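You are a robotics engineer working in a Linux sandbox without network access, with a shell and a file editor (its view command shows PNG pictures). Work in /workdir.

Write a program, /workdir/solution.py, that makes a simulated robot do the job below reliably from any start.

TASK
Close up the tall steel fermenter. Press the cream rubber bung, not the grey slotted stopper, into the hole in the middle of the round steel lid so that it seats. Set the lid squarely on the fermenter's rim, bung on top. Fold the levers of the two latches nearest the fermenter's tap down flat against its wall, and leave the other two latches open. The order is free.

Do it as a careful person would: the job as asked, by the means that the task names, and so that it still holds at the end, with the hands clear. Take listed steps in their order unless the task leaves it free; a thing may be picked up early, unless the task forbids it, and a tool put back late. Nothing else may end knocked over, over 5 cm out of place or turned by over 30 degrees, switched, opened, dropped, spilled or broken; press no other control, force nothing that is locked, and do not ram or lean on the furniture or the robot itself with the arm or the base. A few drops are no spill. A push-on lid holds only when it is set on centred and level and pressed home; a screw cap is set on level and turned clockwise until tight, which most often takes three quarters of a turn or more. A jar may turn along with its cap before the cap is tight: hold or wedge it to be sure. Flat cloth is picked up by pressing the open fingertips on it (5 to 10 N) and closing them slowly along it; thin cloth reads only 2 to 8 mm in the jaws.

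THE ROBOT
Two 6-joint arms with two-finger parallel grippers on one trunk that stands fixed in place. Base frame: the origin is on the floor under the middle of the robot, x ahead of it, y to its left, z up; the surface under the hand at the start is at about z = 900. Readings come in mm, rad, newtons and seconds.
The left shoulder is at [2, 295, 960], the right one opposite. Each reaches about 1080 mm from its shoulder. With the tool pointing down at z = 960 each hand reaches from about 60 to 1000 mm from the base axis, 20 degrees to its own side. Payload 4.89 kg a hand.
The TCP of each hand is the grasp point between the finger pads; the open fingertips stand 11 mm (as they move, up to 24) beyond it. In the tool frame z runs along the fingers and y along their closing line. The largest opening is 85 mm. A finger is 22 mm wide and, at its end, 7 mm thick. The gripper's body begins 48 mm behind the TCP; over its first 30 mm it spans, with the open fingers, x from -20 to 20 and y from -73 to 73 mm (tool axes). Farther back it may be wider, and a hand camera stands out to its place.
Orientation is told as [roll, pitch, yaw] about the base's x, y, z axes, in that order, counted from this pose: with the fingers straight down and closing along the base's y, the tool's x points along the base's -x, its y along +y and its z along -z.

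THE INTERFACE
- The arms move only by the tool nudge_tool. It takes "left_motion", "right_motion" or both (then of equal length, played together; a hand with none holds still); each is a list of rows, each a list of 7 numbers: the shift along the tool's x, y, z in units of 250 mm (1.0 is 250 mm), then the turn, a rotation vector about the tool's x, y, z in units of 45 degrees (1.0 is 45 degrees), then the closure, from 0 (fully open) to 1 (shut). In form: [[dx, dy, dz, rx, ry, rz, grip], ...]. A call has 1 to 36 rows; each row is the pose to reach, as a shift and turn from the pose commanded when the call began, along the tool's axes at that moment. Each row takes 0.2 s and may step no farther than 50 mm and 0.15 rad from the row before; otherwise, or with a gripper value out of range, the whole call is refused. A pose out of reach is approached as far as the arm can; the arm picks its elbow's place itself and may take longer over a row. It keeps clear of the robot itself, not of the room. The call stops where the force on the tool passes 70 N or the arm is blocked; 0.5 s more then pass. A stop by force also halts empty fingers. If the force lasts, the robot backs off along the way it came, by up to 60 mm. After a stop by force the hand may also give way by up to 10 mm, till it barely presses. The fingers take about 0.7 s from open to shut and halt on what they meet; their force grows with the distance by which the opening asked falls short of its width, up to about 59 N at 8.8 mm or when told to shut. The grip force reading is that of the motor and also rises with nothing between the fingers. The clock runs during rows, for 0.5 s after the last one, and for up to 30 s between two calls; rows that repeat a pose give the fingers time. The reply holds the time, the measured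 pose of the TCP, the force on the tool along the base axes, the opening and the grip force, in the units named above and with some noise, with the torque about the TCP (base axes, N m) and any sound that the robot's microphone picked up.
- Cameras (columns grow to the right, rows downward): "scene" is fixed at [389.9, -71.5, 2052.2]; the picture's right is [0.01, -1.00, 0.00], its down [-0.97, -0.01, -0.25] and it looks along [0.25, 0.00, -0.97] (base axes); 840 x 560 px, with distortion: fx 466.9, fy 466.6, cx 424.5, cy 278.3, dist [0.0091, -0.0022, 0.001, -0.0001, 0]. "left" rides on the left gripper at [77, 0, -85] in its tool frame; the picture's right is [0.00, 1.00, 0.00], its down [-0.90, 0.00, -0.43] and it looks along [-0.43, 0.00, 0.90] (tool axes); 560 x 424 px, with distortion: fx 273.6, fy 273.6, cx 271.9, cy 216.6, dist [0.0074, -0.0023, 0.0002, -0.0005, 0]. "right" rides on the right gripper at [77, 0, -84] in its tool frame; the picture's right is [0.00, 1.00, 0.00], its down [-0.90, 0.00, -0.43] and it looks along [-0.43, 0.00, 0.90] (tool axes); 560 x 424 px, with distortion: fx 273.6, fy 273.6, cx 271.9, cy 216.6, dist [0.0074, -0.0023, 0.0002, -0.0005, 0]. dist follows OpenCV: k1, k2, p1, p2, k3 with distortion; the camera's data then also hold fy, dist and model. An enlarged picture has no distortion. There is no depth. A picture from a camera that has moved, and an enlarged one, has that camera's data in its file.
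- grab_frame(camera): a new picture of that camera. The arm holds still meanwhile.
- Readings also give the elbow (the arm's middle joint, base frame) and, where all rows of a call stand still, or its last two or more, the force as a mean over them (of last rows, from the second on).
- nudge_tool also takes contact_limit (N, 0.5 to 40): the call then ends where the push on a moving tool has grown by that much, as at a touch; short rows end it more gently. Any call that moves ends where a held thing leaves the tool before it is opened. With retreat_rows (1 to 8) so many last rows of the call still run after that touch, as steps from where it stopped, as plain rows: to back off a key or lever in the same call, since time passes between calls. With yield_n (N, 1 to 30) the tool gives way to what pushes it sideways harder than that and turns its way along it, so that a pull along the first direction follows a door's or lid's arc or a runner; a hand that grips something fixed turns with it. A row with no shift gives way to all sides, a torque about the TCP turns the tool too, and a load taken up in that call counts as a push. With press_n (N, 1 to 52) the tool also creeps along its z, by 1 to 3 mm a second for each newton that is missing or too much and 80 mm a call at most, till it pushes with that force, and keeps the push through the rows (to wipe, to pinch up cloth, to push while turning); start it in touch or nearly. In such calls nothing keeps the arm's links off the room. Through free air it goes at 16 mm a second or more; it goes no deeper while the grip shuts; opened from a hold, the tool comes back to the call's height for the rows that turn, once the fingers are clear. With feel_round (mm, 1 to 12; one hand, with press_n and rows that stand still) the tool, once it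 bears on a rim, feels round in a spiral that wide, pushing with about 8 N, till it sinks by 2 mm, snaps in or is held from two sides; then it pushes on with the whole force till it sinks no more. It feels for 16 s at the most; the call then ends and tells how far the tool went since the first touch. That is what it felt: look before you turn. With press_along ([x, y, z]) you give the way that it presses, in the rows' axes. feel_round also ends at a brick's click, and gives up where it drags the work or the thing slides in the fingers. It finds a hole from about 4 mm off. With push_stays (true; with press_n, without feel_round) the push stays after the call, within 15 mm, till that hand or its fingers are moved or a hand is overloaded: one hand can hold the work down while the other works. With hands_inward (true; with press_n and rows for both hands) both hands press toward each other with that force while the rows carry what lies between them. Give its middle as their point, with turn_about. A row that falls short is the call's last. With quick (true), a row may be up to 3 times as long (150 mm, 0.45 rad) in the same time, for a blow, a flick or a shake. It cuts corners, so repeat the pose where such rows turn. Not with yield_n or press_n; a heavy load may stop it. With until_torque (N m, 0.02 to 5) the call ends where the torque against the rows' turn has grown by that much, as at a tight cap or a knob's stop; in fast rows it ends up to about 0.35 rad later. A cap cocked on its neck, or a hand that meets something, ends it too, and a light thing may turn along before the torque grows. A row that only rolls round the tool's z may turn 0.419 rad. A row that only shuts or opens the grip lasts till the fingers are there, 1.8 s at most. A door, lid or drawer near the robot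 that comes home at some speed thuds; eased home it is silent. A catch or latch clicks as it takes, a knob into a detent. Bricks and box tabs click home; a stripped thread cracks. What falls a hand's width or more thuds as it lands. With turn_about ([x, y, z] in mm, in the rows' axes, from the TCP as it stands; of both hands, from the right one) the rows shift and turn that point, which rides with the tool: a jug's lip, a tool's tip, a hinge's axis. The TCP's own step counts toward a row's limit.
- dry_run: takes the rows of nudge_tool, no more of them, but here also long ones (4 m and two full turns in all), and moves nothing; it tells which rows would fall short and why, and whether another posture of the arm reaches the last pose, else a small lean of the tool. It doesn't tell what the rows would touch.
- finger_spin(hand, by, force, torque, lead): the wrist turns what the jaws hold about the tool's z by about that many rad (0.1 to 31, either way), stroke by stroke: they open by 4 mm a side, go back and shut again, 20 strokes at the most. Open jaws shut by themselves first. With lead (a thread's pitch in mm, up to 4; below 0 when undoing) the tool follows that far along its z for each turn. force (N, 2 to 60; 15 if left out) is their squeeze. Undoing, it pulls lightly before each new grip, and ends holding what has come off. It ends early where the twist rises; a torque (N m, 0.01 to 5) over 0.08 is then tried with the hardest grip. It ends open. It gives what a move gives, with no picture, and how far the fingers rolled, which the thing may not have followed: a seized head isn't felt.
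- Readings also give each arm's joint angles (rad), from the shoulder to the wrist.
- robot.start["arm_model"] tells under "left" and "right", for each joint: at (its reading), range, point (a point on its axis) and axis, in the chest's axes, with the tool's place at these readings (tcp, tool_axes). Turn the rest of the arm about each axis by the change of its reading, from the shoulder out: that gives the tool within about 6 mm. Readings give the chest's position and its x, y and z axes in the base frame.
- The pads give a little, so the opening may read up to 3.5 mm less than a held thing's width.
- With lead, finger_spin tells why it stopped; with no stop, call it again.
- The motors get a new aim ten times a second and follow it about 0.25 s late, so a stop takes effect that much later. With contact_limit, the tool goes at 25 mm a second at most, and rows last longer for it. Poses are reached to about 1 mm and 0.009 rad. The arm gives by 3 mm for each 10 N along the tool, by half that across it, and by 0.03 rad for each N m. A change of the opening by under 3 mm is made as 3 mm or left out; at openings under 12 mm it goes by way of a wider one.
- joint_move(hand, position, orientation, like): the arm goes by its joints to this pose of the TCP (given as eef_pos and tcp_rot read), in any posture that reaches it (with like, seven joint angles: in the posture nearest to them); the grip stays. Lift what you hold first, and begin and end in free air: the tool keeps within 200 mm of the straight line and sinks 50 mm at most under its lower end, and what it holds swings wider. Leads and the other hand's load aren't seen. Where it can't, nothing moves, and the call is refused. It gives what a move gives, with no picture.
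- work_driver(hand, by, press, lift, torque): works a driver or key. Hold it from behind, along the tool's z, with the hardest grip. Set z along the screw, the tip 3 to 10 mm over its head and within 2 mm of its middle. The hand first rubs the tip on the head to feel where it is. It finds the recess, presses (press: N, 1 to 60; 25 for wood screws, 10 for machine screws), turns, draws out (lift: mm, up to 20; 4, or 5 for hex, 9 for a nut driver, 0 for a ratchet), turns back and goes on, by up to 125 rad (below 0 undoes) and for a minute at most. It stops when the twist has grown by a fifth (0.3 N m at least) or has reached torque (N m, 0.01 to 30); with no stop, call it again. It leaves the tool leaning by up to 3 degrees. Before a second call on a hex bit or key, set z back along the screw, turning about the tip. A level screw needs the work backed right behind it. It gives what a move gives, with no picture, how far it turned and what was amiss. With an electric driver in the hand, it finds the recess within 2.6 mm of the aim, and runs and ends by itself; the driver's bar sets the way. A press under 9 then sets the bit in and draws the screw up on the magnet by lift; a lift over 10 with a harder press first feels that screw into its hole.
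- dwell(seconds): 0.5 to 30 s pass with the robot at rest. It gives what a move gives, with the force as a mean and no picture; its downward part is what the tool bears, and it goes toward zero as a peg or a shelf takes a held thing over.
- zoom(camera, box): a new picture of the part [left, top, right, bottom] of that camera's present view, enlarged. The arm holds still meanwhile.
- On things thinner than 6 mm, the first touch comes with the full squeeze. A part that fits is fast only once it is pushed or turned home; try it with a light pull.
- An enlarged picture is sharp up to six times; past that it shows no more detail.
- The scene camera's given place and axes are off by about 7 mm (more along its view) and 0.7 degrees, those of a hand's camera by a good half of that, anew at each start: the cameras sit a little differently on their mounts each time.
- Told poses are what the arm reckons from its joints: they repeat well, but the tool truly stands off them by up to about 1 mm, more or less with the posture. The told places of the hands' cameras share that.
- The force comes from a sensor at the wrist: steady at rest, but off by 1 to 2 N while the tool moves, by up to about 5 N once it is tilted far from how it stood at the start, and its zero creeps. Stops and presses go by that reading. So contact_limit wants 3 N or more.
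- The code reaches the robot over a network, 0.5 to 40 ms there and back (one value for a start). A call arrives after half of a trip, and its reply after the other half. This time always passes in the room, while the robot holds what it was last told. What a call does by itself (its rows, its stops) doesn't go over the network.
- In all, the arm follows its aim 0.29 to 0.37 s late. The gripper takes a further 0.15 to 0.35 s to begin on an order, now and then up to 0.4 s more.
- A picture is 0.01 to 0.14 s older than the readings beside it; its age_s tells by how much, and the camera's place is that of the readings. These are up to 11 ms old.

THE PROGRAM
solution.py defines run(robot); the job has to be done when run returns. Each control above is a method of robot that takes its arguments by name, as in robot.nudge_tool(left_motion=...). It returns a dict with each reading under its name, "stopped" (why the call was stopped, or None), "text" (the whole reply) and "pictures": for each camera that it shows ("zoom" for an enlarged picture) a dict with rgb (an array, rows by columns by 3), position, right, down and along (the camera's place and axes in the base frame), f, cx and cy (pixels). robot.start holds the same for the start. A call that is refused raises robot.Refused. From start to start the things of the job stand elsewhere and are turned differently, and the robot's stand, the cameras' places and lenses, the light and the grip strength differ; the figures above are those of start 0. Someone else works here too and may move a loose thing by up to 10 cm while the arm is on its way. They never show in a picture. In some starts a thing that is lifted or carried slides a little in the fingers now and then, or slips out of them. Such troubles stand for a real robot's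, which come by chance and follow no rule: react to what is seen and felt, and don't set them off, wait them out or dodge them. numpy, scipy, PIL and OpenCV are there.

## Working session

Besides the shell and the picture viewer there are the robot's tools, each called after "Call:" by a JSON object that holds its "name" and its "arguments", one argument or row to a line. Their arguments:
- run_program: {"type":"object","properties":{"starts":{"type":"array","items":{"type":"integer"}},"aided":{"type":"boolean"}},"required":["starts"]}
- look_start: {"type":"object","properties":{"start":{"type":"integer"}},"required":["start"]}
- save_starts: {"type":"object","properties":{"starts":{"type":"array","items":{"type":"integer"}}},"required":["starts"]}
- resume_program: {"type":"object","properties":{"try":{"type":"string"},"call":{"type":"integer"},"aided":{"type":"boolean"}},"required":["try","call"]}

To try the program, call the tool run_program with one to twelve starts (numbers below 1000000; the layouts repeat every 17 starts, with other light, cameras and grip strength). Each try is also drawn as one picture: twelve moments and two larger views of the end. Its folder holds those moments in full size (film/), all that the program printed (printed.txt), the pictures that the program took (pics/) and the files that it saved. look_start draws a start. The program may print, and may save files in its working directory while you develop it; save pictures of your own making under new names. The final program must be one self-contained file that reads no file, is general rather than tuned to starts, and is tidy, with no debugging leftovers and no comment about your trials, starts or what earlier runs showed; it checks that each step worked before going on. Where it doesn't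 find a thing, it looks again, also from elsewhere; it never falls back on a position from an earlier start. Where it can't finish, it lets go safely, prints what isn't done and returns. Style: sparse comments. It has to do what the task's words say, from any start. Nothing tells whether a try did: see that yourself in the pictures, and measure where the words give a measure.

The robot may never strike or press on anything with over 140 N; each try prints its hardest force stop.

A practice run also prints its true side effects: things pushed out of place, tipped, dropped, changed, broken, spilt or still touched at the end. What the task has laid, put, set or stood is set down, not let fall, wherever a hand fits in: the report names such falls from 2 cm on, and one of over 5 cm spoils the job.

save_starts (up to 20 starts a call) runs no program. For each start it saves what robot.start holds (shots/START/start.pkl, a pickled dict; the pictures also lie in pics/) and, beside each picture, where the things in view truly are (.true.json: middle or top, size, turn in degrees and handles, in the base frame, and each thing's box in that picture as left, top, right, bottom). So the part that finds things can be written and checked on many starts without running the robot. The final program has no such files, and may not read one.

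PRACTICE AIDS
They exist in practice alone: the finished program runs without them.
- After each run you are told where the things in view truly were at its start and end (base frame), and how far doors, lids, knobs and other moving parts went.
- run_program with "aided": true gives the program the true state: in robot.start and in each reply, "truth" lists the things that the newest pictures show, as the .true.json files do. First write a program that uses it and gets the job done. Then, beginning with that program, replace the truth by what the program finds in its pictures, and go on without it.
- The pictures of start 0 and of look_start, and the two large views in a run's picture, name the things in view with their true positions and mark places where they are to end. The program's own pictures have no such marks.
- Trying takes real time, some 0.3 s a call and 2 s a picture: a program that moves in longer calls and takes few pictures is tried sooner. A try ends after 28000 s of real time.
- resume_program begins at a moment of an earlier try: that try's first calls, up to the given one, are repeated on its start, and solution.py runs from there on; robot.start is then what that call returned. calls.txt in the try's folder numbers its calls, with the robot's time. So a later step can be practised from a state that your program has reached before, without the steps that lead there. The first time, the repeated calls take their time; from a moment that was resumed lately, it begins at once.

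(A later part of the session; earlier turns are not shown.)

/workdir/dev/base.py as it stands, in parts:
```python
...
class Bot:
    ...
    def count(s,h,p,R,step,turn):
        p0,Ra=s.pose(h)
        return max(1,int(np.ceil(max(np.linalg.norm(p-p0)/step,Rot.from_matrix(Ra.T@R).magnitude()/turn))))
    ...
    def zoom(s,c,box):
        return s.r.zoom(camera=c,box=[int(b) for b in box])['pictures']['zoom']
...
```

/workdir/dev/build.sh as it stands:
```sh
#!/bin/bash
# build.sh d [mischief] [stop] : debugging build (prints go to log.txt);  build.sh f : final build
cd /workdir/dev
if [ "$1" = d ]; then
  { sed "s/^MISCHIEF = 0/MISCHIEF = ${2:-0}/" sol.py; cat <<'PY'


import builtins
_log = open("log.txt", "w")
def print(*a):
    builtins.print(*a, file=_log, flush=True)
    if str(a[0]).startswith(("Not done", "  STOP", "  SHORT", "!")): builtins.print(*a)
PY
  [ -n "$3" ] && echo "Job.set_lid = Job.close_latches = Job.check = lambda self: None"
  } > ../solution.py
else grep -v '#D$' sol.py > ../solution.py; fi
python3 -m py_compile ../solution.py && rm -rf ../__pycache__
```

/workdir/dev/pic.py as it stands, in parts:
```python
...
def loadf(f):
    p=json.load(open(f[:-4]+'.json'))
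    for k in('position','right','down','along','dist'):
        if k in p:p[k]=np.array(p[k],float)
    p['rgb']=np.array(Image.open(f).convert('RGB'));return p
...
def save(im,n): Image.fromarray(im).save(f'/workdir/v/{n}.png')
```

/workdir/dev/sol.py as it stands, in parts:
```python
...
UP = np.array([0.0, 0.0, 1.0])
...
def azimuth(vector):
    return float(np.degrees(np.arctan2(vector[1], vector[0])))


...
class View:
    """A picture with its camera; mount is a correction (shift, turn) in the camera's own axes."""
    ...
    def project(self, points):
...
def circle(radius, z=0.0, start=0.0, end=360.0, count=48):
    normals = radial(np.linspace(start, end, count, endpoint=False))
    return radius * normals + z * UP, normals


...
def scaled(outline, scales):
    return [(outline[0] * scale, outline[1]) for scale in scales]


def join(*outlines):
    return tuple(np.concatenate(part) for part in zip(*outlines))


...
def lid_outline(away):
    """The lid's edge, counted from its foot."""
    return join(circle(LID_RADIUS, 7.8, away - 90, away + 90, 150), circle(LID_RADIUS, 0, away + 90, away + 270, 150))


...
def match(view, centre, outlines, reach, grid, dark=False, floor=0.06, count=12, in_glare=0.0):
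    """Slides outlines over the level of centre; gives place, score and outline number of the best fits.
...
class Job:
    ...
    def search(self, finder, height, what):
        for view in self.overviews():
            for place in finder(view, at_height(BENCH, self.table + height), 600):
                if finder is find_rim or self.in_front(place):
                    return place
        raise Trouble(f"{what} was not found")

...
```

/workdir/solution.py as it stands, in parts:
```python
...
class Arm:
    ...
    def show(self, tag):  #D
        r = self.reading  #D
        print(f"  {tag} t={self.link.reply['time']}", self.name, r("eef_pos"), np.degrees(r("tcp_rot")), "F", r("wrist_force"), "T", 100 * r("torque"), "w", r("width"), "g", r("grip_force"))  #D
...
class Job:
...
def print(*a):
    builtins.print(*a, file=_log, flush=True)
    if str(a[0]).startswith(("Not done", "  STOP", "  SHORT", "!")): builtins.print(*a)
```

```bash
cd /workdir/dev; cat > margins.py <<'E'
import sys,glob,re,numpy as np
for d in sorted(glob.glob(f'/workdir/runs/{sys.argv[1]}_*')):
    L=open(d+'/log.txt').read()
    def best(kind,fine):
        v=[]
        for l in L.splitlines():
            if l.startswith('     '+kind+' '):
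                r=float(l.split()[1])
                if (r<10)!=fine: continue
                m=re.search(r'\(\(([-\d.e]+) \[',l) if kind=='bung' else re.search(r'\] ([-\d.e]+) \d+\)\)',l)
                if m: v.append(float(m.group(1)))
        return ' '.join('%.2f'%x for x in sorted(v)[:3])
    print(d[-12:],'| hole',best('hole',False),'/',best('hole',True),'| bung',best('bung',False),'/',best('bung',True))
    print('   cream',[tuple(round(float(x),2) for x in l.split()[1:]) for l in L.splitlines() if l.startswith('     cream')][:5], 'rim',re.findall(r'     rim .*\] ([\d.]+) \d\)\) (.*)',L)[:1])
    print('   ',re.findall(r'FITTINGS (.*)',L),'off',min([float(x) for x in re.findall(r'OFFSET.*\] ([\d.]+) \d',L)] or [0]),re.findall(r'LEVER (.*)',L),re.findall(r'heard: (\w+)',L),re.findall(r'res ([\d.]+)',L),'study',L.count('STUDY'), 'bung',re.findall(r'TRUE.*drilled bung (.*)',L)[-1:])
E
python3 margins.py 030
```

```text
030_start202 | hole 0.78 0.81 0.82 / 0.79 0.81 0.83 | bung 0.72 0.78 0.78 / 0.65 0.70 0.72
   cream [(0.1, 0.01), (-0.17, 0.45), (-0.04, 0.42), (0.0, 0.01), (0.0, 0.0)] rim [('0.851', '(0.5)')]
    ['levers 0.61 56.5 tap 199.75 0.4 0.14', 'levers 0.6 56.0 tap 200.5 0.38 0.06'] off 0.66 ['0 True 0.62 0.29', '1 True 0.86 0.06'] ['snap', 'click', 'click'] ['0.82'] study 0 bung ['[914.0, 39.0, 1244.0] 1 [1231.0, 1257.0]']
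030_start316 | hole 0.82 0.86 0.87 / 0.83 0.86 0.86 | bung 0.83 0.85 0.89 / 0.78 0.86 0.92
   cream [(0.14, 0.01), (0.1, 0.01), (0.1, 0.01), (0.12, 0.01), (0.12, 0.01)] rim [('0.874', '(0.562)')]
    ['levers 0.63 55.5 tap 199.0 0.51 0.11', 'levers 0.59 55.5 tap 200.0 0.51 0.07'] off 0.7 ['0 True 0.76 0.22', '1 True 0.63 0.06'] ['snap', 'click', 'click'] ['0.67'] study 0 bung ['[867.0, 37.0, 1242.0] 0 [1229.0, 1255.0]']
030_start324 | hole 0.91 0.92 0.92 / 0.85 0.88 0.90 | bung 0.84 0.84 0.85 / 0.78 0.81 0.90
   cream [(0.07, 0.01), (-0.14, 0.59), (-0.08, 0.64), (0.11, 0.09), (-0.03, 0.13)] rim [('0.833', '(0.539)')]
    ['levers 0.58 54.75 tap 197.75 0.36 0.15', 'levers 0.53 54.75 tap 197.75 0.39 0.04'] off 0.7 ['0 True 0.57 0.21', '1 True 0.69 0.19'] ['snap', 'click', 'click'] ['1.26', '0.84'] study 0 bung ['[817.0, -63.0, 1242.0] 0 [1229.0, 1255.0]']
030_start325 | hole 0.86 0.86 0.90 / 0.84 0.86 0.87 | bung 0.85 0.89 0.89 / 0.87 0.87 0.92
   cream [(0.15, 0.01), (-0.1, 0.5), (-0.05, 0.44), (0.14, 0.01), (0.14, 0.01)] rim [('0.821', '(0.521)')]
    ['levers 0.63 55.5 tap 199.25 0.38 0.13', 'levers 0.59 55.25 tap 199.0 0.39 0.03'] off 0.66 ['0 True 0.75 0.3', '1 True 0.81 0.08'] ['snap', 'click', 'click'] ['0.66', '1.34'] study 0 bung ['[917.0, -64.0, 1242.0] 0 [1229.0, 1255.0]']
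030_start329 | hole 0.88 0.88 0.88 / 0.85 0.87 0.89 | bung 0.78 0.79 0.80 / 0.77 0.77 0.77
   cream [(0.12, 0.01), (0.12, 0.01), (0.12, 0.02), (0.09, 0.02), (0.09, 0.02)] rim [('0.8', '(0.509)')]
    ['levers 0.56 55.75 tap 200.0 0.34 0.08', 'levers 0.54 55.75 tap 200.0 0.32 0.08'] off 0.61 ['0 True 0.87 0.11', '1 True 0.78 0.22'] ['snap', 'click', 'click'] ['0.52', '0.59'] study 1 bung ['[816.0, -62.0, 1242.0] 0 [1229.0, 1255.0]']
030_start334 | hole 0.85 0.87 0.89 / 0.83 0.86 0.88 | bung 0.84 0.85 0.85 / 0.78 0.85 0.93
   cream [(0.1, 0.01), (0.11, 0.01), (0.1, 0.01), (0.08, 0.02), (0.08, 0.02)] rim [('0.904', '(0.544)')]
    ['levers 0.63 55.5 tap 199.75 0.46 0.15', 'levers 0.61 55.75 tap 200.0 0.47 0.09', 'levers 0.34 53.25 tap 202.5 0.42 0.09'] off 0.72 ['0 True 0.76 0.21', '1 True 0.6 0.03'] ['snap', 'click', 'click'] ['0.98', '1.11'] study 0 bung ['[867.0, -63.0, 1242.0] 0 [1229.0, 1255.0]']
```

```bash
cd /workdir/runs; for s in 202 334; do echo == $s; grep -v -E '^     (hole|cream|rim|bung) ' 030_start$s/log.txt | sed -n '/lid over/,$p' | cut -c1-250; done; echo; grep -v -E '^     (hole|cream|rim|bung) ' 030_start329/log.txt | sed -n '1,/pressed/p' | cut -c1-170
```

```text
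== 202
  lid over t=108.5 left [ 908.9   46.6 1316.8] [  0.3 -50.  -23.7] F [-0.5 -1.3 -4.4] T [13. -5. 10.] w 35.5 g 52.7
      TRUE 108.5 fermenter lid [918.0, 43.0, 1276.0] 0 [1260.0, 1292.0]
      TRUE 108.5 drilled bung [918.0, 43.0, 1291.0] 0 [1278.0, 1304.0]
  OFFSET lid_outline [ 0.1 -0.3 43.7] [0.4 6.8 0. ] 0.75 4
      TRUE 110.8 fermenter lid [918.0, 35.0, 1240.0] 0 [1224.0, 1256.0]
      TRUE 110.8 drilled bung [918.0, 35.0, 1255.0] 0 [1242.0, 1268.0]
  OFFSET lid_outline [ 0.4 -0.8  7.7] [ 2.9 -0.4  0. ] 0.68 1
  lid down [ 0.8  0.5 -4.7] t=114.6 left [ 905.9   41.2 1268.3] [  0.2 -50.4 -23.6] F [ 2.2 -2.6  1.8] T [ 7. 21. -5.] w 35.5 g 53.0
      TRUE 114.6 fermenter lid [915.0, 39.0, 1229.0] 1 [1212.0, 1246.0]
      TRUE 114.6 drilled bung [915.0, 39.0, 1244.0] 1 [1231.0, 1257.0]
      TRUE 114.6 fermenter lid [914.0, 39.0, 1229.0] 1 [1211.0, 1246.0]
      TRUE 114.6 drilled bung [914.0, 39.0, 1244.0] 1 [1231.0, 1257.0]
  OFFSET lid_outline [ 0.8  0.5 -4.7] [-0.8 -0.3  0. ] 0.66 1
      TRUE 123.1 fermenter lid [915.0, 36.0, 1227.0] 0 [1211.0, 1242.0]
      TRUE 123.1 fermenter rim [918.0, 37.0, 1217.0] None None
  ALOFT (array([-2.9, -1. ,  0. ]), array([-0.7, -0.2,  1. ]))
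  OFFSET lid_outline [-0. -0. -6.] [1.  0.5 0. ] 0.75 1
  FITTINGS levers 0.6 56.0 tap 200.5 0.38 0.06
  OFFSET lid_outline [-0. -0. -6.] [1.1 0.5 0. ] 0.79 1
   148.8 heard: click
  FOLD 236.0 [(24, -0.8, 0.0), (10, 0.4, 1.2), (-10, -0.4, 0.3), (-30, -0.4, 0.2), (-42, 0.1, 0.9), (-52, -0.2, 0.3), (-58, 0.4, 0.6), (-63, 0.6, 1.0), (-67, -0.2, -0.1)]
  LEVER 0 True 0.62 0.29
  OFFSET lid_outline [-0. -0. -6.] [1.1 0.5 0. ] 0.79 1
   181.5 heard: click
  FOLD 146.0 [(24, -0.2, 0.2), (10, 0.9, 0.6), (-10, -0.5, 0.0), (-30, -0.0, 0.3), (-42, -0.2, 0.3), (-52, 0.2, 0.3), (-58, -0.1, 0.5), (-63, 0.1, 0.0), (-67, 0.4, 0.0)]
  LEVER 1 True 0.86 0.06
  OFFSET lid_outline [-0. -0. -6.] [1.  0.5 0. ] 0.75 1
== 334
  lid over t=120.6 right [ 857.3  -67.3 1312.8] [ -0.4 -49.9  23.9] F [-1.6 -1.4 -3.9] T [ 6. -6.  6.] w 35.6 g 49.9
      TRUE 120.6 fermenter lid [867.0, -63.0, 1272.0] 0 [1256.0, 1289.0]
      TRUE 120.6 drilled bung [867.0, -63.0, 1288.0] 0 [1275.0, 1300.0]
  OFFSET lid_outline [ 0.6 -1.1 40.3] [-0.4  1.3  0. ] 0.79 2
      TRUE 122.8 fermenter lid [866.0, -63.0, 1240.0] 0 [1224.0, 1256.0]
      TRUE 122.8 drilled bung [866.0, -63.0, 1255.0] 0 [1243.0, 1268.0]
  OFFSET lid_outline [-0.9  0.4  8. ] [-0.  -0.1  0. ] 0.72 1
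  lid down [ 0.5  0.1 -5.4] t=126.4 right [ 857.4  -67.9 1267.1] [  0.  -50.3  24.1] F [-1.5 -1.5 -1.4] T [ 5. -8.  8.] w 35.6 g 49.7
      TRUE 126.4 fermenter lid [867.0, -63.0, 1227.0] 0 [1211.0, 1242.0]
      TRUE 126.4 drilled bung [867.0, -63.0, 1242.0] 0 [1229.0, 1255.0]
  OFFSET lid_outline [ 0.5  0.1 -5.4] [-0.5 -0.7  0. ] 0.72 2
  ALOFT (array([-0.3,  0.3,  0. ]), array([-0.4, -0.1,  1. ]))
  OFFSET lid_outline [-0. -0. -6.] [ 0.3 -0.5  0. ] 0.76 2
  FITTINGS levers 0.61 55.75 tap 200.0 0.47 0.09
  OFFSET lid_outline [-0. -0. -6.] [ 0.2 -0.4  0. ] 0.78 2
   157.5 heard: click
  FOLD 235.75 [(24, -0.4, 0.3), (10, 0.6, 0.3), (-10, -0.4, 0.2), (-30, 0.1, 0.6), (-42, 0.2, -0.1), (-52, -0.1, 0.2), (-58, -0.1, 0.4), (-63, 0.5, -0.2)]
      TRUE 164.8 fermenter lid [869.0, -58.0, 1227.0] 0 [1211.0, 1242.0]
      TRUE 164.8 fermenter rim [868.0, -63.0, 1217.0] None None
  LEVER 0 True 0.76 0.21
  OFFSET lid_outline [-0. -0. -6.] [3.1 5.6 0. ] 0.78 1
  FITTINGS levers 0.34 53.25 tap 202.5 0.42 0.09
   189.1 heard: click
  FOLD 145.75 [(24, -0.3, 0.3), (10, 0.5, 0.5), (-10, 0.6, 0.2), (-30, 0.0, -0.3), (-42, 0.5, 0.5), (-52, 0.3, 0.2), (-58, 0.4, 0.1), (-63, 0.2, -0.2), (-67, 0.6, -0.2)]
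  LEVER 1 True 0.6 0.03
  OFFSET lid_outline [-0. -0. -6.] [-1.2 -0.5  0. ] 0.76 2

      TRUE 5.2 fermenter lid [419.0, -150.0, 915.0] 0 [900.0, 931.0]
      TRUE 5.2 fermenter rim [817.0, -63.0, 1217.0] None None
      TRUE 10.3 drilled bung [450.0, 130.0, 912.0] 0 [900.0, 925.0]
  MOUNT left 6 [ 0.3 -1.1  4.2] [-0.2  0.2 -0.2] mark [ 419.1 -149.7  929.3] res 0.52
  bung gripped t=36.1 left [450.3 130.5 937.2] [0.3 0.1 0.2] F [ 0.5 -0.5  1.2] T [7. 8. 2.] w 34.4 g 9.1
  bung lifted t=37.8 left [450.2 130.6 976. ] [-0.2 -0.1 -0.3] F [-0.1  0.3  0. ] T [-5. -1.  0.] w 34.4 g 9.4
      TRUE 41.9 drilled bung [464.0, -149.0, 954.0] 3 [940.0, 967.0]
      TRUE 41.9 drilled bung [464.0, -149.0, 954.0] 3 [940.0, 968.0]
  held [-2.6  1.  12. ]
  bung carried t=41.9 left [ 463.9 -149.7  975.7] [0.  0.  0.2] F [ 0.7  0.1 -0.2] T [-1.  9.  0.] w 34.4 g 9.2
  above hole t=45.6 left [ 416.7 -150.5  973.9] [0.  0.  0.2] F [0.6 0.3 0.4] T [-4.  8.  1.] w 35.6 g 13.4
      TRUE 45.6 drilled bung [417.0, -150.0, 952.0] 3 [939.0, 966.0]
  held [-2.5  0.9 12. ]
  inserted [ 416.5 -150.6  955.9] t=47.5 left [ 416.8 -150.6  965.1] [0.  0.  0.2] F [ 0.8 -0.5  1. ] T [5. 8. 2.] w 35.6 g 13.4
      TRUE 50.5 drilled bung [464.0, -149.0, 954.0] 3 [941.0, 968.0]
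  held [-2.4  0.7 12. ]
  bung carried t=50.5 left [ 464.  -149.9  976.1] [ 0.   0.  -0.3] F [-0.2 -0.2  0.4] T [ 2. -4.  2.] w 35.6 g 13.1
  above hole t=54.3 left [ 417.6 -150.6  972.3] [0.  0.  0.2] F [0.5 0.3 0.6] T [-4.  7.  0.] w 35.6 g 13.5
      TRUE 54.3 drilled bung [417.0, -150.0, 951.0] 3 [937.0, 964.0]
  held [-2.8  0.8 12. ]
  inserted [ 418.  -150.4  955.9] t=56.1 left [ 417.9 -150.8  964.5] [0.  0.  0.2] F [0.2 0.  0.9] T [-2. -2.  2.] w 35.6 g 13.7
      TRUE 59.1 drilled bung [464.0, -148.0, 954.0] 4 [940.0, 968.0]
      TRUE 59.1 drilled bung [463.0, -148.0, 954.0] 4 [940.0, 968.0]
  held [-2.3  1.  12. ]
  bung carried t=59.1 left [ 464.  -149.2  975.5] [ 0.   0.  -0.3] F [-0.4  0.2 -0.5] T [-4. -7.  1.] w 35.6 g 13.3
  above hole t=62.8 left [ 415.5 -149.9  973.6] [0.  0.  0.2] F [ 0.4  0.5 -0.1] T [-7.  6.  1.] w 35.6 g 12.8
      TRUE 62.8 drilled bung [415.0, -149.0, 956.0] 4 [942.0, 970.0]
  held [-6.3  0.9 12. ]
  inserted [ 415.3 -150.3  955.9] t=65.0 left [ 415.8 -150.5  961.4] [0.  0.  0.2] F [1.1 0.2 0.7] T [-6. 10.  1.] w 35.6 g 13.4
      TRUE 68.0 drilled bung [463.0, -149.0, 958.0] 4 [944.0, 972.0]
  held [-6.6  1.  12. ]
  bung carried t=68.0 left [ 463.7 -149.4  975.5] [0.  0.1 0.2] F [ 0.2  0.1 -0.1] T [-2.  2.  0.] w 35.6 g 12.9
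  above hole t=71.7 left [ 413.2 -150.1  973.3] [-0.1  0.   0.2] F [ 0.3 -0.2 -0.2] T [3. 5. 2.] w 35.6 g 13.2
      TRUE 71.7 drilled bung [413.0, -149.0, 956.0] 4 [942.0, 970.0]
  held [-6.1  1.2 12. ]
  inserted [ 412.5 -149.2  955.9] t=73.9 left [ 412.  -149.   961.7] [-0.1  0.   0.2] F [ 0.8 -0.4  0.5] T [3. 9. 2.] w 35.6 g 12.7
      TRUE 76.9 drilled bung [464.0, -149.0, 959.0] 4 [945.0, 973.0]
      TRUE 76.9 drilled bung [464.0, -149.0, 959.0] 4 [945.0, 972.0]
  held [-6.   1.3 12. ]
  bung carried t=76.9 left [ 464.  -149.4  976.3] [ 0.  -0.4  0.2] F [ 0.5  0.3 -0.4] T [-6.  7.  0.] w 35.6 g 12.8
  above hole t=80.6 left [ 412.9 -152.2  973.3] [0.  0.1 0.2] F [ 0.7 -0.1 -0.1] T [0. 8. 1.] w 35.6 g 12.8
      TRUE 80.6 drilled bung [412.0, -151.0, 956.0] 4 [942.0, 970.0]
  held [-6.3  1.1 12. ]
  inserted [ 412.7 -151.7  955.9] t=82.7 left [ 413.  -152.2  961.7] [-0.1  0.1  0.2] F [ 0.4 -0.2  1.6] T [1. 4. 1.] w 35.6 g 12.5
  put down t=95.3 left [447.5 124.6 933.2] [-0.1  0.3 -0.2] F [ 0.2 -0.1  0.3] T [2. 1. 2.] w 35.6 g 13.0
      TRUE 95.3 drilled bung [447.0, 125.0, 916.0] 4 [902.0, 930.0]
      TRUE 110.8 drilled bung [447.0, 127.0, 913.0] 0 [900.0, 925.0]
     fit (([447.4 128.1 912.6] [  9.1   8.2 -99.2] 0.882) ([447.9 127.  916.5] [-11.7 -13.1  98.4] 0.542) ([446.7 127.  912.5] [  3.4  -0.4 -99.9] 0.918) ([448.5 126.3 91
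  STUDY [447.4 124.6 925.1] [446.7 127.  912.5] [  3.4  -0.4 -99.9] 2.0 0.92
  bung gripped t=142.5 left [447.2 127.5 937.6] [ 0.2 -0.1  0. ] F [0.8 0.7 0.4] T [-11.  10.   1.] w 34.4 g 9.9
  bung lifted t=144.2 left [446.6 127.6 976.3] [-0.2  0.2  0. ] F [ 0.6  1.2 -0.3] T [-18.   8.   0.] w 34.4 g 9.6
      TRUE 148.2 drilled bung [463.0, -158.0, 950.0] 1 [937.0, 963.0]
      TRUE 148.2 drilled bung [463.0, -158.0, 950.0] 1 [938.0, 963.0]
  held [ 0.3  1.  12. ]
  bung carried t=148.2 left [ 463.8 -158.3  975.3] [-0.2  0.2  0. ] F [-0.1  0.7 -1.2] T [-11.   1.   2.] w 34.4 g 9.3
  above hole t=151.7 left [ 419.9 -150.   973. ] [0.  0.1 0. ] F [ 0.5 -0.3  0. ] T [4. 5. 2.] w 35.6 g 15.0
      TRUE 151.7 drilled bung [419.0, -150.0, 948.0] 1 [935.0, 961.0]
  held [ 0.9  0.8 12. ]
  inserted [ 419.6 -150.2  955.9] t=154.2 left [ 419.7 -150.7  956.6] [0.  0.1 0. ] F [-0.5  0.4  0.9] T [-2. -6.  2.] w 35.6 g 15.0
      TRUE 159.9 drilled bung [419.0, -151.0, 932.0] 0 [919.0, 944.0]
  touch True [ 419.2 -150.   967.9] t=166.8 left [ 419.5 -150.   968.2] [ 0.  -0.4  0. ] F [ 0.1 -0.2  0.9] T [0. 1. 1.] w 0.0 g 36.1
   170.2 heard: snap
  pressed t=170.2 left [ 419.3 -150.2  966.8] [-0.3 -0.2  0. ] F [-5.5  7.6 52.9] T [35. 31. -4.] w 0.0 g 36.0
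```

```bash
cd /workdir/dev; awk '$2>133 && $2<166' ../runs/030_start334/calls.txt | tr '\n' ';'; ./build.sh d; cat >> ../solution.py <<'E'

def run(robot):
    job = Job(robot); arm = job.right; arm.grip = 1.0
    arm.show("now")
    r = robot.zoom(camera="scene", box=[330, 130, 570, 290])
    r = robot.grab_frame(camera="right")
    for t in r.get("truth", []):
        if "lid" in t["name"] or "rim" in t["name"] or "bail" in t["name"]: print("   ", t["name"], t.get("centre", t.get("top")), t.get("now"), t.get("yaw"))
E
```

```text
112 134.3 s nudge_tool;113 134.3 s grab_frame;114 134.3 s zoom;115 134.5 s grab_frame;116 134.5 s zoom;117 134.8 s grab_frame;118 134.8 s zoom;119 135.0 s grab_frame;120 135.0 s zoom;121 135.0 s grab_frame;122 135.1 s zoom;123 139.2 s nudge_tool;124 142.6 s nudge_tool;125 143.6 s dwell;126 145.4 s nudge_tool;127 147.2 s nudge_tool;128 149.3 s nudge_tool;129 151.3 s nudge_tool;130 153.0 s nudge_tool;131 154.6 s nudge_tool;132 156.1 s nudge_tool;133 157.5 s nudge_tool;134 159.8 s nudge_tool;135 161.4 s nudge_tool;136 164.8 s nudge_tool;137 164.8 s grab_frame;138 164.9 s zoom;139 164.9 s grab_frame;140 164.9 s zoom;141 165.0 s grab_frame;142 165.0 s zoom;143 165.0 s grab_frame;144 165.1 s zoom;145 165.6 s grab_frame;146 165.7 s zoom;
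```

Call:
{"name": "resume_program", "arguments": {
  "try": "030_start334",
  "call": 132,
  "aided": true
}}

```text
start 334: the program ran to its end; ended at 156 s after 2 calls; force stops 0; side effects: latch is still touched; picture: runs/031_start334/film.png
truly, at the start (base frame, mm): fermenter lid middle [459.0, -104.0, 915.0], turned -6.0 degrees; fermenter rim top [867.0, -63.0, 1217.0], turned -90.0 degrees; front right lid latch middle [779.0, -191.0, 1188.0], turned to 100.0 degrees (shut 0.0, open 100.0); front left lid latch middle [739.0, 25.0, 1188.0], turned to 100.0 degrees (shut 0.0, open 100.0); front left latch bail middle [731.0, 31.0, 1227.0], turned to -118.0 degrees (shut 0.0, open -118.0); front right latch bail middle [773.0, -199.0, 1227.0], turned to -118.0 degrees (shut 0.0, open -118.0); drilled bung middle [500.0, 130.0, 912.0], turned -90.0 degrees
truly, at the end (base frame, mm): fermenter lid middle [858.0, -67.0, 1230.0], turned -37.0 degrees; fermenter rim top [868.0, -63.0, 1217.0], turned -90.0 degrees; front right lid latch middle [785.0, -183.0, 1166.0], turned to 25.7 degrees (shut 0.0, open 100.0); front left lid latch middle [740.0, 26.0, 1188.0], turned to 99.7 degrees (shut 0.0, open 100.0); front right latch bail middle [785.0, -182.0, 1217.0], turned to -30.3 degrees (shut 0.0, open -118.0); drilled bung middle [858.0, -67.0, 1245.0], turned -121.0 degrees; fermenter valve lever middle [714.0, -69.0, 1019.0], turned to 0.0 degrees (shut 0.0, open 90.0); back right lid latch middle [996.0, -151.0, 1188.0], turned to 99.8 degrees (shut 0.0, open 100.0); back right latch bail middle [1004.0, -157.0, 1227.0], turned to -117.8 degrees (shut 0.0, open -118.0); front left latch bail middle [732.0, 31.0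, 1227.0], turned to -117.6 degrees (shut 0.0, open -118.0); fermenter middle [839.0, -73.0, 1058.0], turned -71.0 degrees; feed hose middle [833.0, -327.0, 913.0]; return hose middle [820.0, -321.0, 905.0]; return hose end middle [910.0, -198.0, 905.0], turned -78.0 degrees; feed hose outlet end middle [952.0, -223.0, 906.0], turned -97.0 degrees; back left lid latch middle [956.0, 65.0, 1188.0], turned to 99.8 degrees (shut 0.0, open 100.0)
truly, parts that move: front right lid latch turns from 0 (shut) to 100 (open) degrees: 100 at the start, 25.7 to 100 on the way, 25.7 at the end; front left lid latch turns from 0 (shut) to 100 (open) degrees: 100 at the start, 99.7 to 100 on the way, 99.7 at the end; front left latch bail turns from 0 (shut) to -118 (open) degrees: -118 at the start, -118 to -117.6 on the way, -117.6 at the end; front right latch bail turns from 0 (shut) to -118 (open) degrees: -118 at the start, -118 to -30.3 on the way, -30.3 at the end; fermenter valve lever turns from 0 (shut) to 90 (open) degrees: 0 at the start, 0 to 0 on the way, 0 at the end; back left lid latch turns from 0 (shut) to 100 (open) degrees: 100 at the start, 99.8 to 100 on the way, 99.8 at the end; back right latch bail turns from 0 (shut) to -118 (open) degrees: -118 at the start, -118 to -117.8 on the way, -117.8 at the end; back left latch bail turns from 0 (shut) to -118 (open) degrees: -118 at the start, -118 to -117.8 on the way, -117.8 at the end
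```

Call:
{"name": "resume_program", "arguments": {
  "try": "030_start334",
  "call": 133,
  "aided": true
}}

```text
start 334: the program ran to its end; ended at 158 s after 2 calls; force stops 0; side effects: none; picture: runs/032_start334/film.png
truly, at the start (base frame, mm): fermenter lid middle [459.0, -104.0, 915.0], turned -6.0 degrees; fermenter rim top [867.0, -63.0, 1217.0], turned -90.0 degrees; front right lid latch middle [779.0, -191.0, 1188.0], turned to 100.0 degrees (shut 0.0, open 100.0); front left lid latch middle [739.0, 25.0, 1188.0], turned to 100.0 degrees (shut 0.0, open 100.0); front left latch bail middle [731.0, 31.0, 1227.0], turned to -118.0 degrees (shut 0.0, open -118.0); front right latch bail middle [773.0, -199.0, 1227.0], turned to -118.0 degrees (shut 0.0, open -118.0); drilled bung middle [500.0, 130.0, 912.0], turned -90.0 degrees
truly, at the end (base frame, mm): fermenter lid middle [869.0, -58.0, 1227.0], turned -38.0 degrees; fermenter rim top [868.0, -63.0, 1217.0], turned -90.0 degrees; front right lid latch middle [789.0, -176.0, 1164.0], turned to 0.0 degrees (shut 0.0, open 100.0); front left lid latch middle [740.0, 26.0, 1188.0], turned to 99.7 degrees (shut 0.0, open 100.0); front right latch bail middle [791.0, -174.0, 1217.0], turned to -0.0 degrees (shut 0.0, open -118.0); drilled bung middle [869.0, -58.0, 1242.0], turned -122.0 degrees; fermenter valve lever middle [714.0, -69.0, 1019.0], turned to 0.0 degrees (shut 0.0, open 90.0); back right lid latch middle [996.0, -151.0, 1188.0], turned to 99.8 degrees (shut 0.0, open 100.0); back right latch bail middle [1004.0, -157.0, 1227.0], turned to -117.8 degrees (shut 0.0, open -118.0); front left latch bail middle [732.0, 31.0, 1227.0], turned to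 -117.6 degrees (shut 0.0, open -118.0); fermenter middle [839.0, -73.0, 1058.0], turned -71.0 degrees; feed hose middle [833.0, -327.0, 913.0]; return hose middle [820.0, -321.0, 905.0]; return hose end middle [910.0, -198.0, 905.0], turned -78.0 degrees; feed hose outlet end middle [952.0, -223.0, 906.0], turned -97.0 degrees; back left lid latch middle [956.0, 65.0, 1188.0], turned to 99.8 degrees (shut 0.0, open 100.0)
truly, parts that move: front right lid latch turns from 0 (shut) to 100 (open) degrees: 100 at the start, 0 to 100 on the way, 0 at the end; front left lid latch turns from 0 (shut) to 100 (open) degrees: 100 at the start, 99.7 to 100 on the way, 99.7 at the end; front left latch bail turns from 0 (shut) to -118 (open) degrees: -118 at the start, -118 to -117.6 on the way, -117.6 at the end; front right latch bail turns from 0 (shut) to -118 (open) degrees: -118 at the start, -118 to -0 on the way, -0 at the end; fermenter valve lever turns from 0 (shut) to 90 (open) degrees: 0 at the start, 0 to 0 on the way, 0 at the end; back right lid latch turns from 0 (shut) to 100 (open) degrees: 99.8 at the start, 99.8 to 99.8 on the way, 99.8 at the end; back right latch bail turns from 0 (shut) to -118 (open) degrees: -117.8 at the start, -117.8 to -117.8 on the way, -117.8 at the end; back left lid latch turns from 0 (shut) to 100 (open) degrees: 99.8 at the start, 99.8 to 99.8 on the way, 99.8 at the end
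```

```bash
cd /workdir/runs; for d in $(ls -d *start334* | tail -2); do echo $d; cut -c1-200 $d/log.txt; ls $d/pics | grep png; done
```

```text
031_start334
  now t=156.1 right [ 765.8 -213.3 1160.3] [ -0.1 -45.   55.8] F [-0.9 -2.   0.8] T [11. -5.  3.] w 0.0 g 37.2
    fermenter lid [858.0, -67.0, 1230.0] None -37.0
    fermenter rim [868.0, -63.0, 1217.0] None -90.0
    front right lid latch [785.0, -183.0, 1166.0] 25.7 None
    front left lid latch [740.0, 26.0, 1188.0] 99.7 None
    front right latch bail [785.0, -182.0, 1217.0] -30.3 None
    back right lid latch [996.0, -151.0, 1188.0] 99.8 None
    back right latch bail [1004.0, -157.0, 1227.0] -117.8 None
    front left latch bail [732.0, 31.0, 1227.0] -117.6 None
    back left lid latch [956.0, 65.0, 1188.0] 99.8 None
158_zoom.png
159_right.png
032_start334
  now t=157.5 right [ 767.2 -210.7 1159.3] [ -0.1 -45.   55.8] F [-1.1 -2.5  0.2] T [ 19. -13.   4.] w 0.0 g 34.1
    fermenter lid [869.0, -58.0, 1227.0] None -38.0
    fermenter rim [868.0, -63.0, 1217.0] None -90.0
    front right lid latch [789.0, -176.0, 1164.0] 0.0 None
    front left lid latch [740.0, 26.0, 1188.0] 99.7 None
    front right latch bail [791.0, -174.0, 1217.0] -0.0 None
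    back right lid latch [996.0, -151.0, 1188.0] 99.8 None
    back right latch bail [1004.0, -157.0, 1227.0] -117.8 None
    front left latch bail [732.0, 31.0, 1227.0] -117.6 None
    back left lid latch [956.0, 65.0, 1188.0] 99.8 None
159_zoom.png
160_right.png
```

```bash
cd /workdir/dev; ./build.sh d; cat >> ../solution.py <<'E'

def run(robot):
    job = Job(robot); arm = job.right; arm.grip = 1.0
    arm.show("now")
E
```

```text
(no output)
```

Call:
{"name": "resume_program", "arguments": {
  "try": "030_start334",
  "call": 125
}}

```text
start 334: the program ran to its end; ended at 144 s after 0 calls; force stops 0; side effects: none; picture: runs/033_start334/film.png
truly, at the start (base frame, mm): fermenter lid middle [459.0, -104.0, 915.0], turned -6.0 degrees; fermenter rim top [867.0, -63.0, 1217.0], turned -90.0 degrees; front right lid latch middle [779.0, -191.0, 1188.0], turned to 100.0 degrees (shut 0.0, open 100.0); front left lid latch middle [739.0, 25.0, 1188.0], turned to 100.0 degrees (shut 0.0, open 100.0); front left latch bail middle [731.0, 31.0, 1227.0], turned to -118.0 degrees (shut 0.0, open -118.0); front right latch bail middle [773.0, -199.0, 1227.0], turned to -118.0 degrees (shut 0.0, open -118.0); drilled bung middle [500.0, 130.0, 912.0], turned -90.0 degrees
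truly, at the end (base frame, mm): fermenter lid middle [867.0, -63.0, 1227.0], turned -40.0 degrees; fermenter rim top [867.0, -63.0, 1217.0], turned -90.0 degrees; front right lid latch middle [779.0, -191.0, 1188.0], turned to 100.0 degrees (shut 0.0, open 100.0); front left lid latch middle [739.0, 25.0, 1188.0], turned to 100.0 degrees (shut 0.0, open 100.0); front right latch bail middle [773.0, -199.0, 1227.0], turned to -118.0 degrees (shut 0.0, open -118.0); drilled bung middle [867.0, -63.0, 1242.0], turned -125.0 degrees; back right lid latch middle [995.0, -152.0, 1188.0], turned to 100.0 degrees (shut 0.0, open 100.0); back right latch bail middle [1003.0, -157.0, 1227.0], turned to -118.0 degrees (shut 0.0, open -118.0); fermenter valve lever middle [713.0, -69.0, 1019.0], turned to 0.0 degrees (shut 0.0, open 90.0); front left latch bail middle [731.0, 31.0, 1227.0], turned to -118.0 degrees (shut 0.0, open -118.0); fermenter middle [838.0, -73.0, 1058.0], turned -71.0 degrees; feed hose middle [833.0, -327.0, 913.0]; return hose middle [820.0, -321.0, 905.0]; return hose end middle [910.0, -198.0, 905.0], turned -78.0 degrees; back left lid latch middle [955.0, 65.0, 1188.0], turned to 100.0 degrees (shut 0.0, open 100.0); back left latch bail middle [961.0, 73.0, 1227.0], turned to -118.0 degrees (shut 0.0, open -118.0)
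truly, parts that move: front right lid latch turns from 0 (shut) to 100 (open) degrees: 100 at the start, 100 to 100 on the way, 100 at the end; front left lid latch turns from 0 (shut) to 100 (open) degrees: 100 at the start, 100 to 100 on the way, 100 at the end; front left latch bail turns from 0 (shut) to -118 (open) degrees: -118 at the start, -118 to -118 on the way, -118 at the end; front right latch bail turns from 0 (shut) to -118 (open) degrees: -118 at the start, -118 to -118 on the way, -118 at the end; fermenter valve lever turns from 0 (shut) to 90 (open) degrees: 0 at the start, 0 to 0 on the way, 0 at the end; back left lid latch turns from 0 (shut) to 100 (open) degrees: 100 at the start, 100 to 100 on the way, 100 at the end; back right latch bail turns from 0 (shut) to -118 (open) degrees: -118 at the start, -118 to -118 on the way, -118 at the end; back left latch bail turns from 0 (shut) to -118 (open) degrees: -118 at the start, -118 to -118 on the way, -118 at the end
```

Call:
{"name": "resume_program", "arguments": {
  "try": "030_start334",
  "call": 129
}}

```text
start 334: the program ran to its end; ended at 151 s after 0 calls; force stops 0; side effects: none; picture: runs/034_start334/film.png
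truly, at the start (base frame, mm): fermenter lid middle [459.0, -104.0, 915.0], turned -6.0 degrees; fermenter rim top [867.0, -63.0, 1217.0], turned -90.0 degrees; front right lid latch middle [779.0, -191.0, 1188.0], turned to 100.0 degrees (shut 0.0, open 100.0); front left lid latch middle [739.0, 25.0, 1188.0], turned to 100.0 degrees (shut 0.0, open 100.0); front left latch bail middle [731.0, 31.0, 1227.0], turned to -118.0 degrees (shut 0.0, open -118.0); front right latch bail middle [773.0, -199.0, 1227.0], turned to -118.0 degrees (shut 0.0, open -118.0); drilled bung middle [500.0, 130.0, 912.0], turned -90.0 degrees
truly, at the end (base frame, mm): fermenter lid middle [858.0, -67.0, 1230.0], turned -37.0 degrees; fermenter rim top [868.0, -63.0, 1217.0], turned -90.0 degrees; front right lid latch middle [781.0, -188.0, 1172.0], turned to 49.9 degrees (shut 0.0, open 100.0); front left lid latch middle [740.0, 26.0, 1188.0], turned to 99.7 degrees (shut 0.0, open 100.0); front right latch bail middle [780.0, -189.0, 1219.0], turned to -58.8 degrees (shut 0.0, open -118.0); drilled bung middle [858.0, -67.0, 1245.0], turned -121.0 degrees; fermenter valve lever middle [714.0, -69.0, 1019.0], turned to 0.0 degrees (shut 0.0, open 90.0); back right lid latch middle [996.0, -151.0, 1188.0], turned to 99.9 degrees (shut 0.0, open 100.0); back right latch bail middle [1004.0, -157.0, 1227.0], turned to -117.9 degrees (shut 0.0, open -118.0); front left latch bail middle [732.0, 31.0, 1227.0], turned to -117.7 degrees (shut 0.0, open -118.0); fermenter middle [839.0, -73.0, 1058.0], turned -71.0 degrees; feed hose middle [833.0, -327.0, 913.0]; return hose middle [820.0, -321.0, 905.0]; return hose end middle [910.0, -198.0, 905.0], turned -78.0 degrees; feed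 hose outlet end middle [952.0, -223.0, 906.0], turned -97.0 degrees; pump carton lid middle [853.0, -492.0, 988.0], turned to -0.0 degrees (shut 0.0, open 160.0)
truly, parts that move: front right lid latch turns from 0 (shut) to 100 (open) degrees: 100 at the start, 49.9 to 100 on the way, 49.9 at the end; front left lid latch turns from 0 (shut) to 100 (open) degrees: 100 at the start, 99.7 to 100 on the way, 99.7 at the end; front left latch bail turns from 0 (shut) to -118 (open) degrees: -118 at the start, -118 to -117.7 on the way, -117.7 at the end; front right latch bail turns from 0 (shut) to -118 (open) degrees: -118 at the start, -118 to -58.8 on the way, -58.8 at the end; back right lid latch turns from 0 (shut) to 100 (open) degrees: 100 at the start, 99.9 to 100 on the way, 99.9 at the end; back right latch bail turns from 0 (shut) to -118 (open) degrees: -118 at the start, -118 to -117.9 on the way, -117.9 at the end; fermenter valve lever turns from 0 (shut) to 90 (open) degrees: 0 at the start, 0 to 0 on the way, 0 at the end; back left lid latch turns from 0 (shut) to 100 (open) degrees: 100 at the start, 100 to 100 on the way, 100 at the end
```

View /workdir/runs/031_start334/pics/159_right.png

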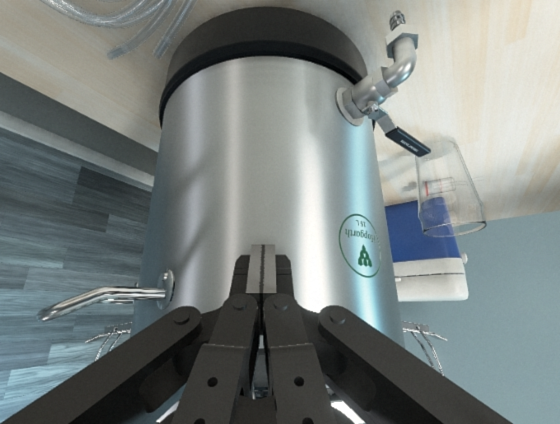

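```bash
cd /workdir/runs; python3 - <<'E'
import glob,re,numpy as np
for f in sorted(glob.glob('0*/log.txt')):
    L=open(f).read()
    rims=re.findall(r'TRUE ([\d.]+) fermenter rim (\[.*?\])',L)
    lids=[(t,eval(p)) for t,p in re.findall(r'TRUE ([\d.]+) fermenter lid (\[.*?\])',L)]
    if not rims or not lids or lids[-1][1][2]<1200: continue
    print(f[:-8],'rim',[r[1] for r in rims[1:]],'lid-rim',(np.array(lids[-1][1])-eval(rims[-1][1])).astype(int),'folds',L.count('FOLD'),'landings',L.count('lid down'), re.findall(r'ALOFT \(array\((\[.*?\])',L)[-1:], re.findall(r'OFFSET lid_outline \[-0. -0. -6.\] (\[.*?\])',L)[-1:])
E
```

```text
011_start1 rim [] lid-rim [-1  0 10] folds 2 landings 1 [] []
011_start4 rim [] lid-rim [-1  1 10] folds 2 landings 1 [] []
012_start11 rim [] lid-rim [ 0  1 10] folds 2 landings 1 [] []
012_start12 rim [] lid-rim [ 0  0 10] folds 2 landings 1 [] []
012_start2 rim [] lid-rim [-1  0 10] folds 2 landings 1 [] []
012_start3 rim [] lid-rim [ 0 -1 10] folds 2 landings 1 [] []
012_start7 rim [] lid-rim [-1  1 10] folds 2 landings 1 [] []
012_start8 rim [] lid-rim [-1  0 10] folds 2 landings 1 [] []
016_start10 rim [] lid-rim [-2  0 10] folds 2 landings 1 [] []
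016_start22 rim [] lid-rim [ 0 -1 10] folds 2 landings 1 [] []
016_start27 rim [] lid-rim [ 0  0 10] folds 2 landings 1 [] []
016_start5 rim [] lid-rim [ 1 -1 10] folds 2 landings 1 [] []
018_start106 rim [] lid-rim [-1  0 10] folds 0 landings 5 ['[-1.9, -0.3,  0. ]'] ['[-1.1  0.2  0. ]']
018_start107 rim [] lid-rim [ 1 -1 10] folds 0 landings 2 ['[ 0.8, -0.6,  0. ]'] ['[ 1.5 -0.8  0. ]']
018_start108 rim [] lid-rim [-1  0 10] folds 0 landings 2 ['[-2. ,  0.3,  0. ]'] ['[-1.1  0.3  0. ]']
018_start109 rim [] lid-rim [-2  1 10] folds 0 landings 2 ['[-2.1,  0.6,  0. ]'] ['[-1.3  1.5  0. ]']
019_start110 rim [] lid-rim [ 0 -1 10] folds 2 landings 1 ['[0.1, 0. , 0. ]'] ['[ 0.5 -0.7  0. ]']
019_start113 rim [] lid-rim [ 1  0 10] folds 2 landings 1 ['[1.6, 0.6, 0. ]'] ['[1.7 0.7 0. ]']
019_start114 rim [] lid-rim [ 0 -1 10] folds 2 landings 1 ['[-0.9, -1.3,  0. ]'] ['[ 0.5 -1.1  0. ]']
020_start111 rim [] lid-rim [ 0 -1 10] folds 2 landings 1 ['[-0.8, -0.9,  0. ]'] ['[ 0.4 -1.2  0. ]']
020_start112 rim [] lid-rim [-1  0 10] folds 2 landings 1 ['[-1.5,  0. ,  0. ]'] ['[-0.3 -0.2  0. ]']
020_start115 rim [] lid-rim [ 0  0 10] folds 2 landings 1 ['[-1.2, -0.1,  0. ]'] ['[-0.2 -0.5  0. ]']
020_start116 rim [] lid-rim [ 0  0 10] folds 2 landings 1 ['[-0.1, -0.3,  0. ]'] ['[ 0.7 -0.5  0. ]']
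024_start205 rim [] lid-rim [ 1  1 10] folds 2 landings 1 ['[ 0.1, -0.1,  0. ]'] ['[0.9 0.5 0. ]']
027_start205 rim [] lid-rim [ 2 -3 10] folds 2 landings 0 ['[ 0.8, -0.7,  0. ]'] ['[ 1.2 -0.1  0. ]']
028_start205 rim [] lid-rim [ 6 -1 10] folds 0 landings 0 ['[4.3, 1.7, 0. ]'] ['[5.  2.2 0. ]']
029_start205 rim [] lid-rim [ 0  1 10] folds 2 landings 1 ['[-0.8, -0.3,  0. ]'] ['[0.  0.2 0. ]']
030_start202 rim ['[918.0, 37.0, 1217.0]'] lid-rim [-3 -1 10] folds 2 landings 1 ['[-2.9, -1. ,  0. ]'] ['[1.  0.5 0. ]']
030_start316 rim [] lid-rim [ 0  0 10] folds 2 landings 1 ['[0.1, 0.7, 0. ]'] ['[0.6 0.6 0. ]']
030_start324 rim [] lid-rim [ 0  0 10] folds 2 landings 1 ['[-0.3, -0.7,  0. ]'] ['[ 0.2 -0.2  0. ]']
030_start325 rim [] lid-rim [ 0 -1 10] folds 2 landings 1 ['[-0. , -0.8,  0. ]'] ['[ 0.7 -0.5  0. ]']
030_start329 rim [] lid-rim [ 0  1 10] folds 2 landings 1 ['[0., 1., 0.]'] ['[0.9 0.3 0. ]']
030_start334 rim ['[868.0, -63.0, 1217.0]'] lid-rim [ 1  5 10] folds 2 landings 1 ['[-0.3,  0.3,  0. ]'] ['[-1.2 -0.5  0. ]']
```

```bash
cd /workdir/dev; grep RIM ../runs/030_start202/log.txt; ls ../runs/030_start202/pics | grep zoom.png | tail -20 | tr '\n' ' '; cat > t16.py <<'E'
import numpy as np, pic, sol, glob, cv2, re, sys
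from sol import *
run='030_start202'
L=open(f'/workdir/runs/{run}/log.txt').read()
rim=np.array(re.findall(r'RIM .*?\].*?\[(.*?)\]',L)[0].split(),float)
f=sorted(glob.glob(f'/workdir/runs/{run}/pics/*zoom.png'))[-1]
p=pic.loadf(f); v=View(p)
c=rim-6*UP
for s in np.arange(.975,1.026,.005):
    print(round(s,3),[((pl-c)[:2],round(sc,2)) for pl,sc,k in match(v,c,scaled(lid_outline(azimuth(c-v.origin)),[s]),15,.5)[:3]])
im=cv2.resize(p['rgb'],None,fx=2,fy=2,interpolation=cv2.INTER_CUBIC)
for off,col in (([-2.5,-1,0],(255,0,0)),):
    for u in v.project(c+off+lid_outline(azimuth(c-v.origin))[0][::3]): cv2.circle(im,(int(2*u[0]+.5),int(2*u[1]+.5)),1,col,-1)
pic.save(im[100:1020,400:1300],'a')
E
python3 t16.py
```

```text
  RIM [ 934.7   61.  1217.3] 0.86 1.0 [ 934.7   61.  1217.3] [236.5 146.5 326.5  56.5]
073_zoom.png 078_zoom.png 081_zoom.png 098_zoom.png 100_zoom.png 103_zoom.png 106_zoom.png 110_zoom.png 116_zoom.png 118_zoom.png 120_zoom.png 122_zoom.png 124_zoom.png 145_zoom.png 147_zoom.png 149_zoom.png 151_zoom.png 171_zoom.png 173_zoom.png 175_zoom.png 0.975 [(array([4.4, 1.1]), 0.47), (array([ 1.6, -3.2]), 0.4), (array([-5.9, -1.3]), 0.36)]
0.98 [(array([3.4, 1.8]), 0.48), (array([0.9, 3.3]), 0.48), (array([ 2. , -2.3]), 0.44)]
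0.985 [(array([1.5, 2.3]), 0.53), (array([ 1.5, -1.4]), 0.48), (array([-4.6, -1.6]), 0.38)]
0.99 [(array([0.8, 0.5]), 0.67), (array([9. , 7.4]), 0.3), (array([ 0.8, 12.7]), 0.26)]
0.995 [(array([0.9, 0.4]), 0.75), (array([9.9, 7.5]), 0.3), (array([ 2.3, 14.4]), 0.26)]
1.0 [(array([0.8, 0.5]), 0.69), (array([10.5,  7.8]), 0.29), (array([ 1.3, 14.6]), 0.26)]
1.005 [(array([-1.2, -0.5]), 0.73), (array([11.4,  8.1]), 0.29), (array([ 4.5, 10.6]), 0.27)]
1.01 [(array([-0.7, -1.2]), 0.61), (array([3.7, 1.1]), 0.39), (array([ 4.4, 11.1]), 0.28)]
1.015 [(array([-0.2, -2.1]), 0.52), (array([-2.3,  1.7]), 0.5), (array([4.7, 1.3]), 0.37)]
1.02 [(array([-0.1, -3.3]), 0.46), (array([-2.5,  2.8]), 0.45), (array([5.1, 1.9]), 0.32)]
1.025 [(array([ 0.3, -4.1]), 0.42), (array([-4.3,  1.8]), 0.42), (array([6. , 0.1]), 0.31)]
```

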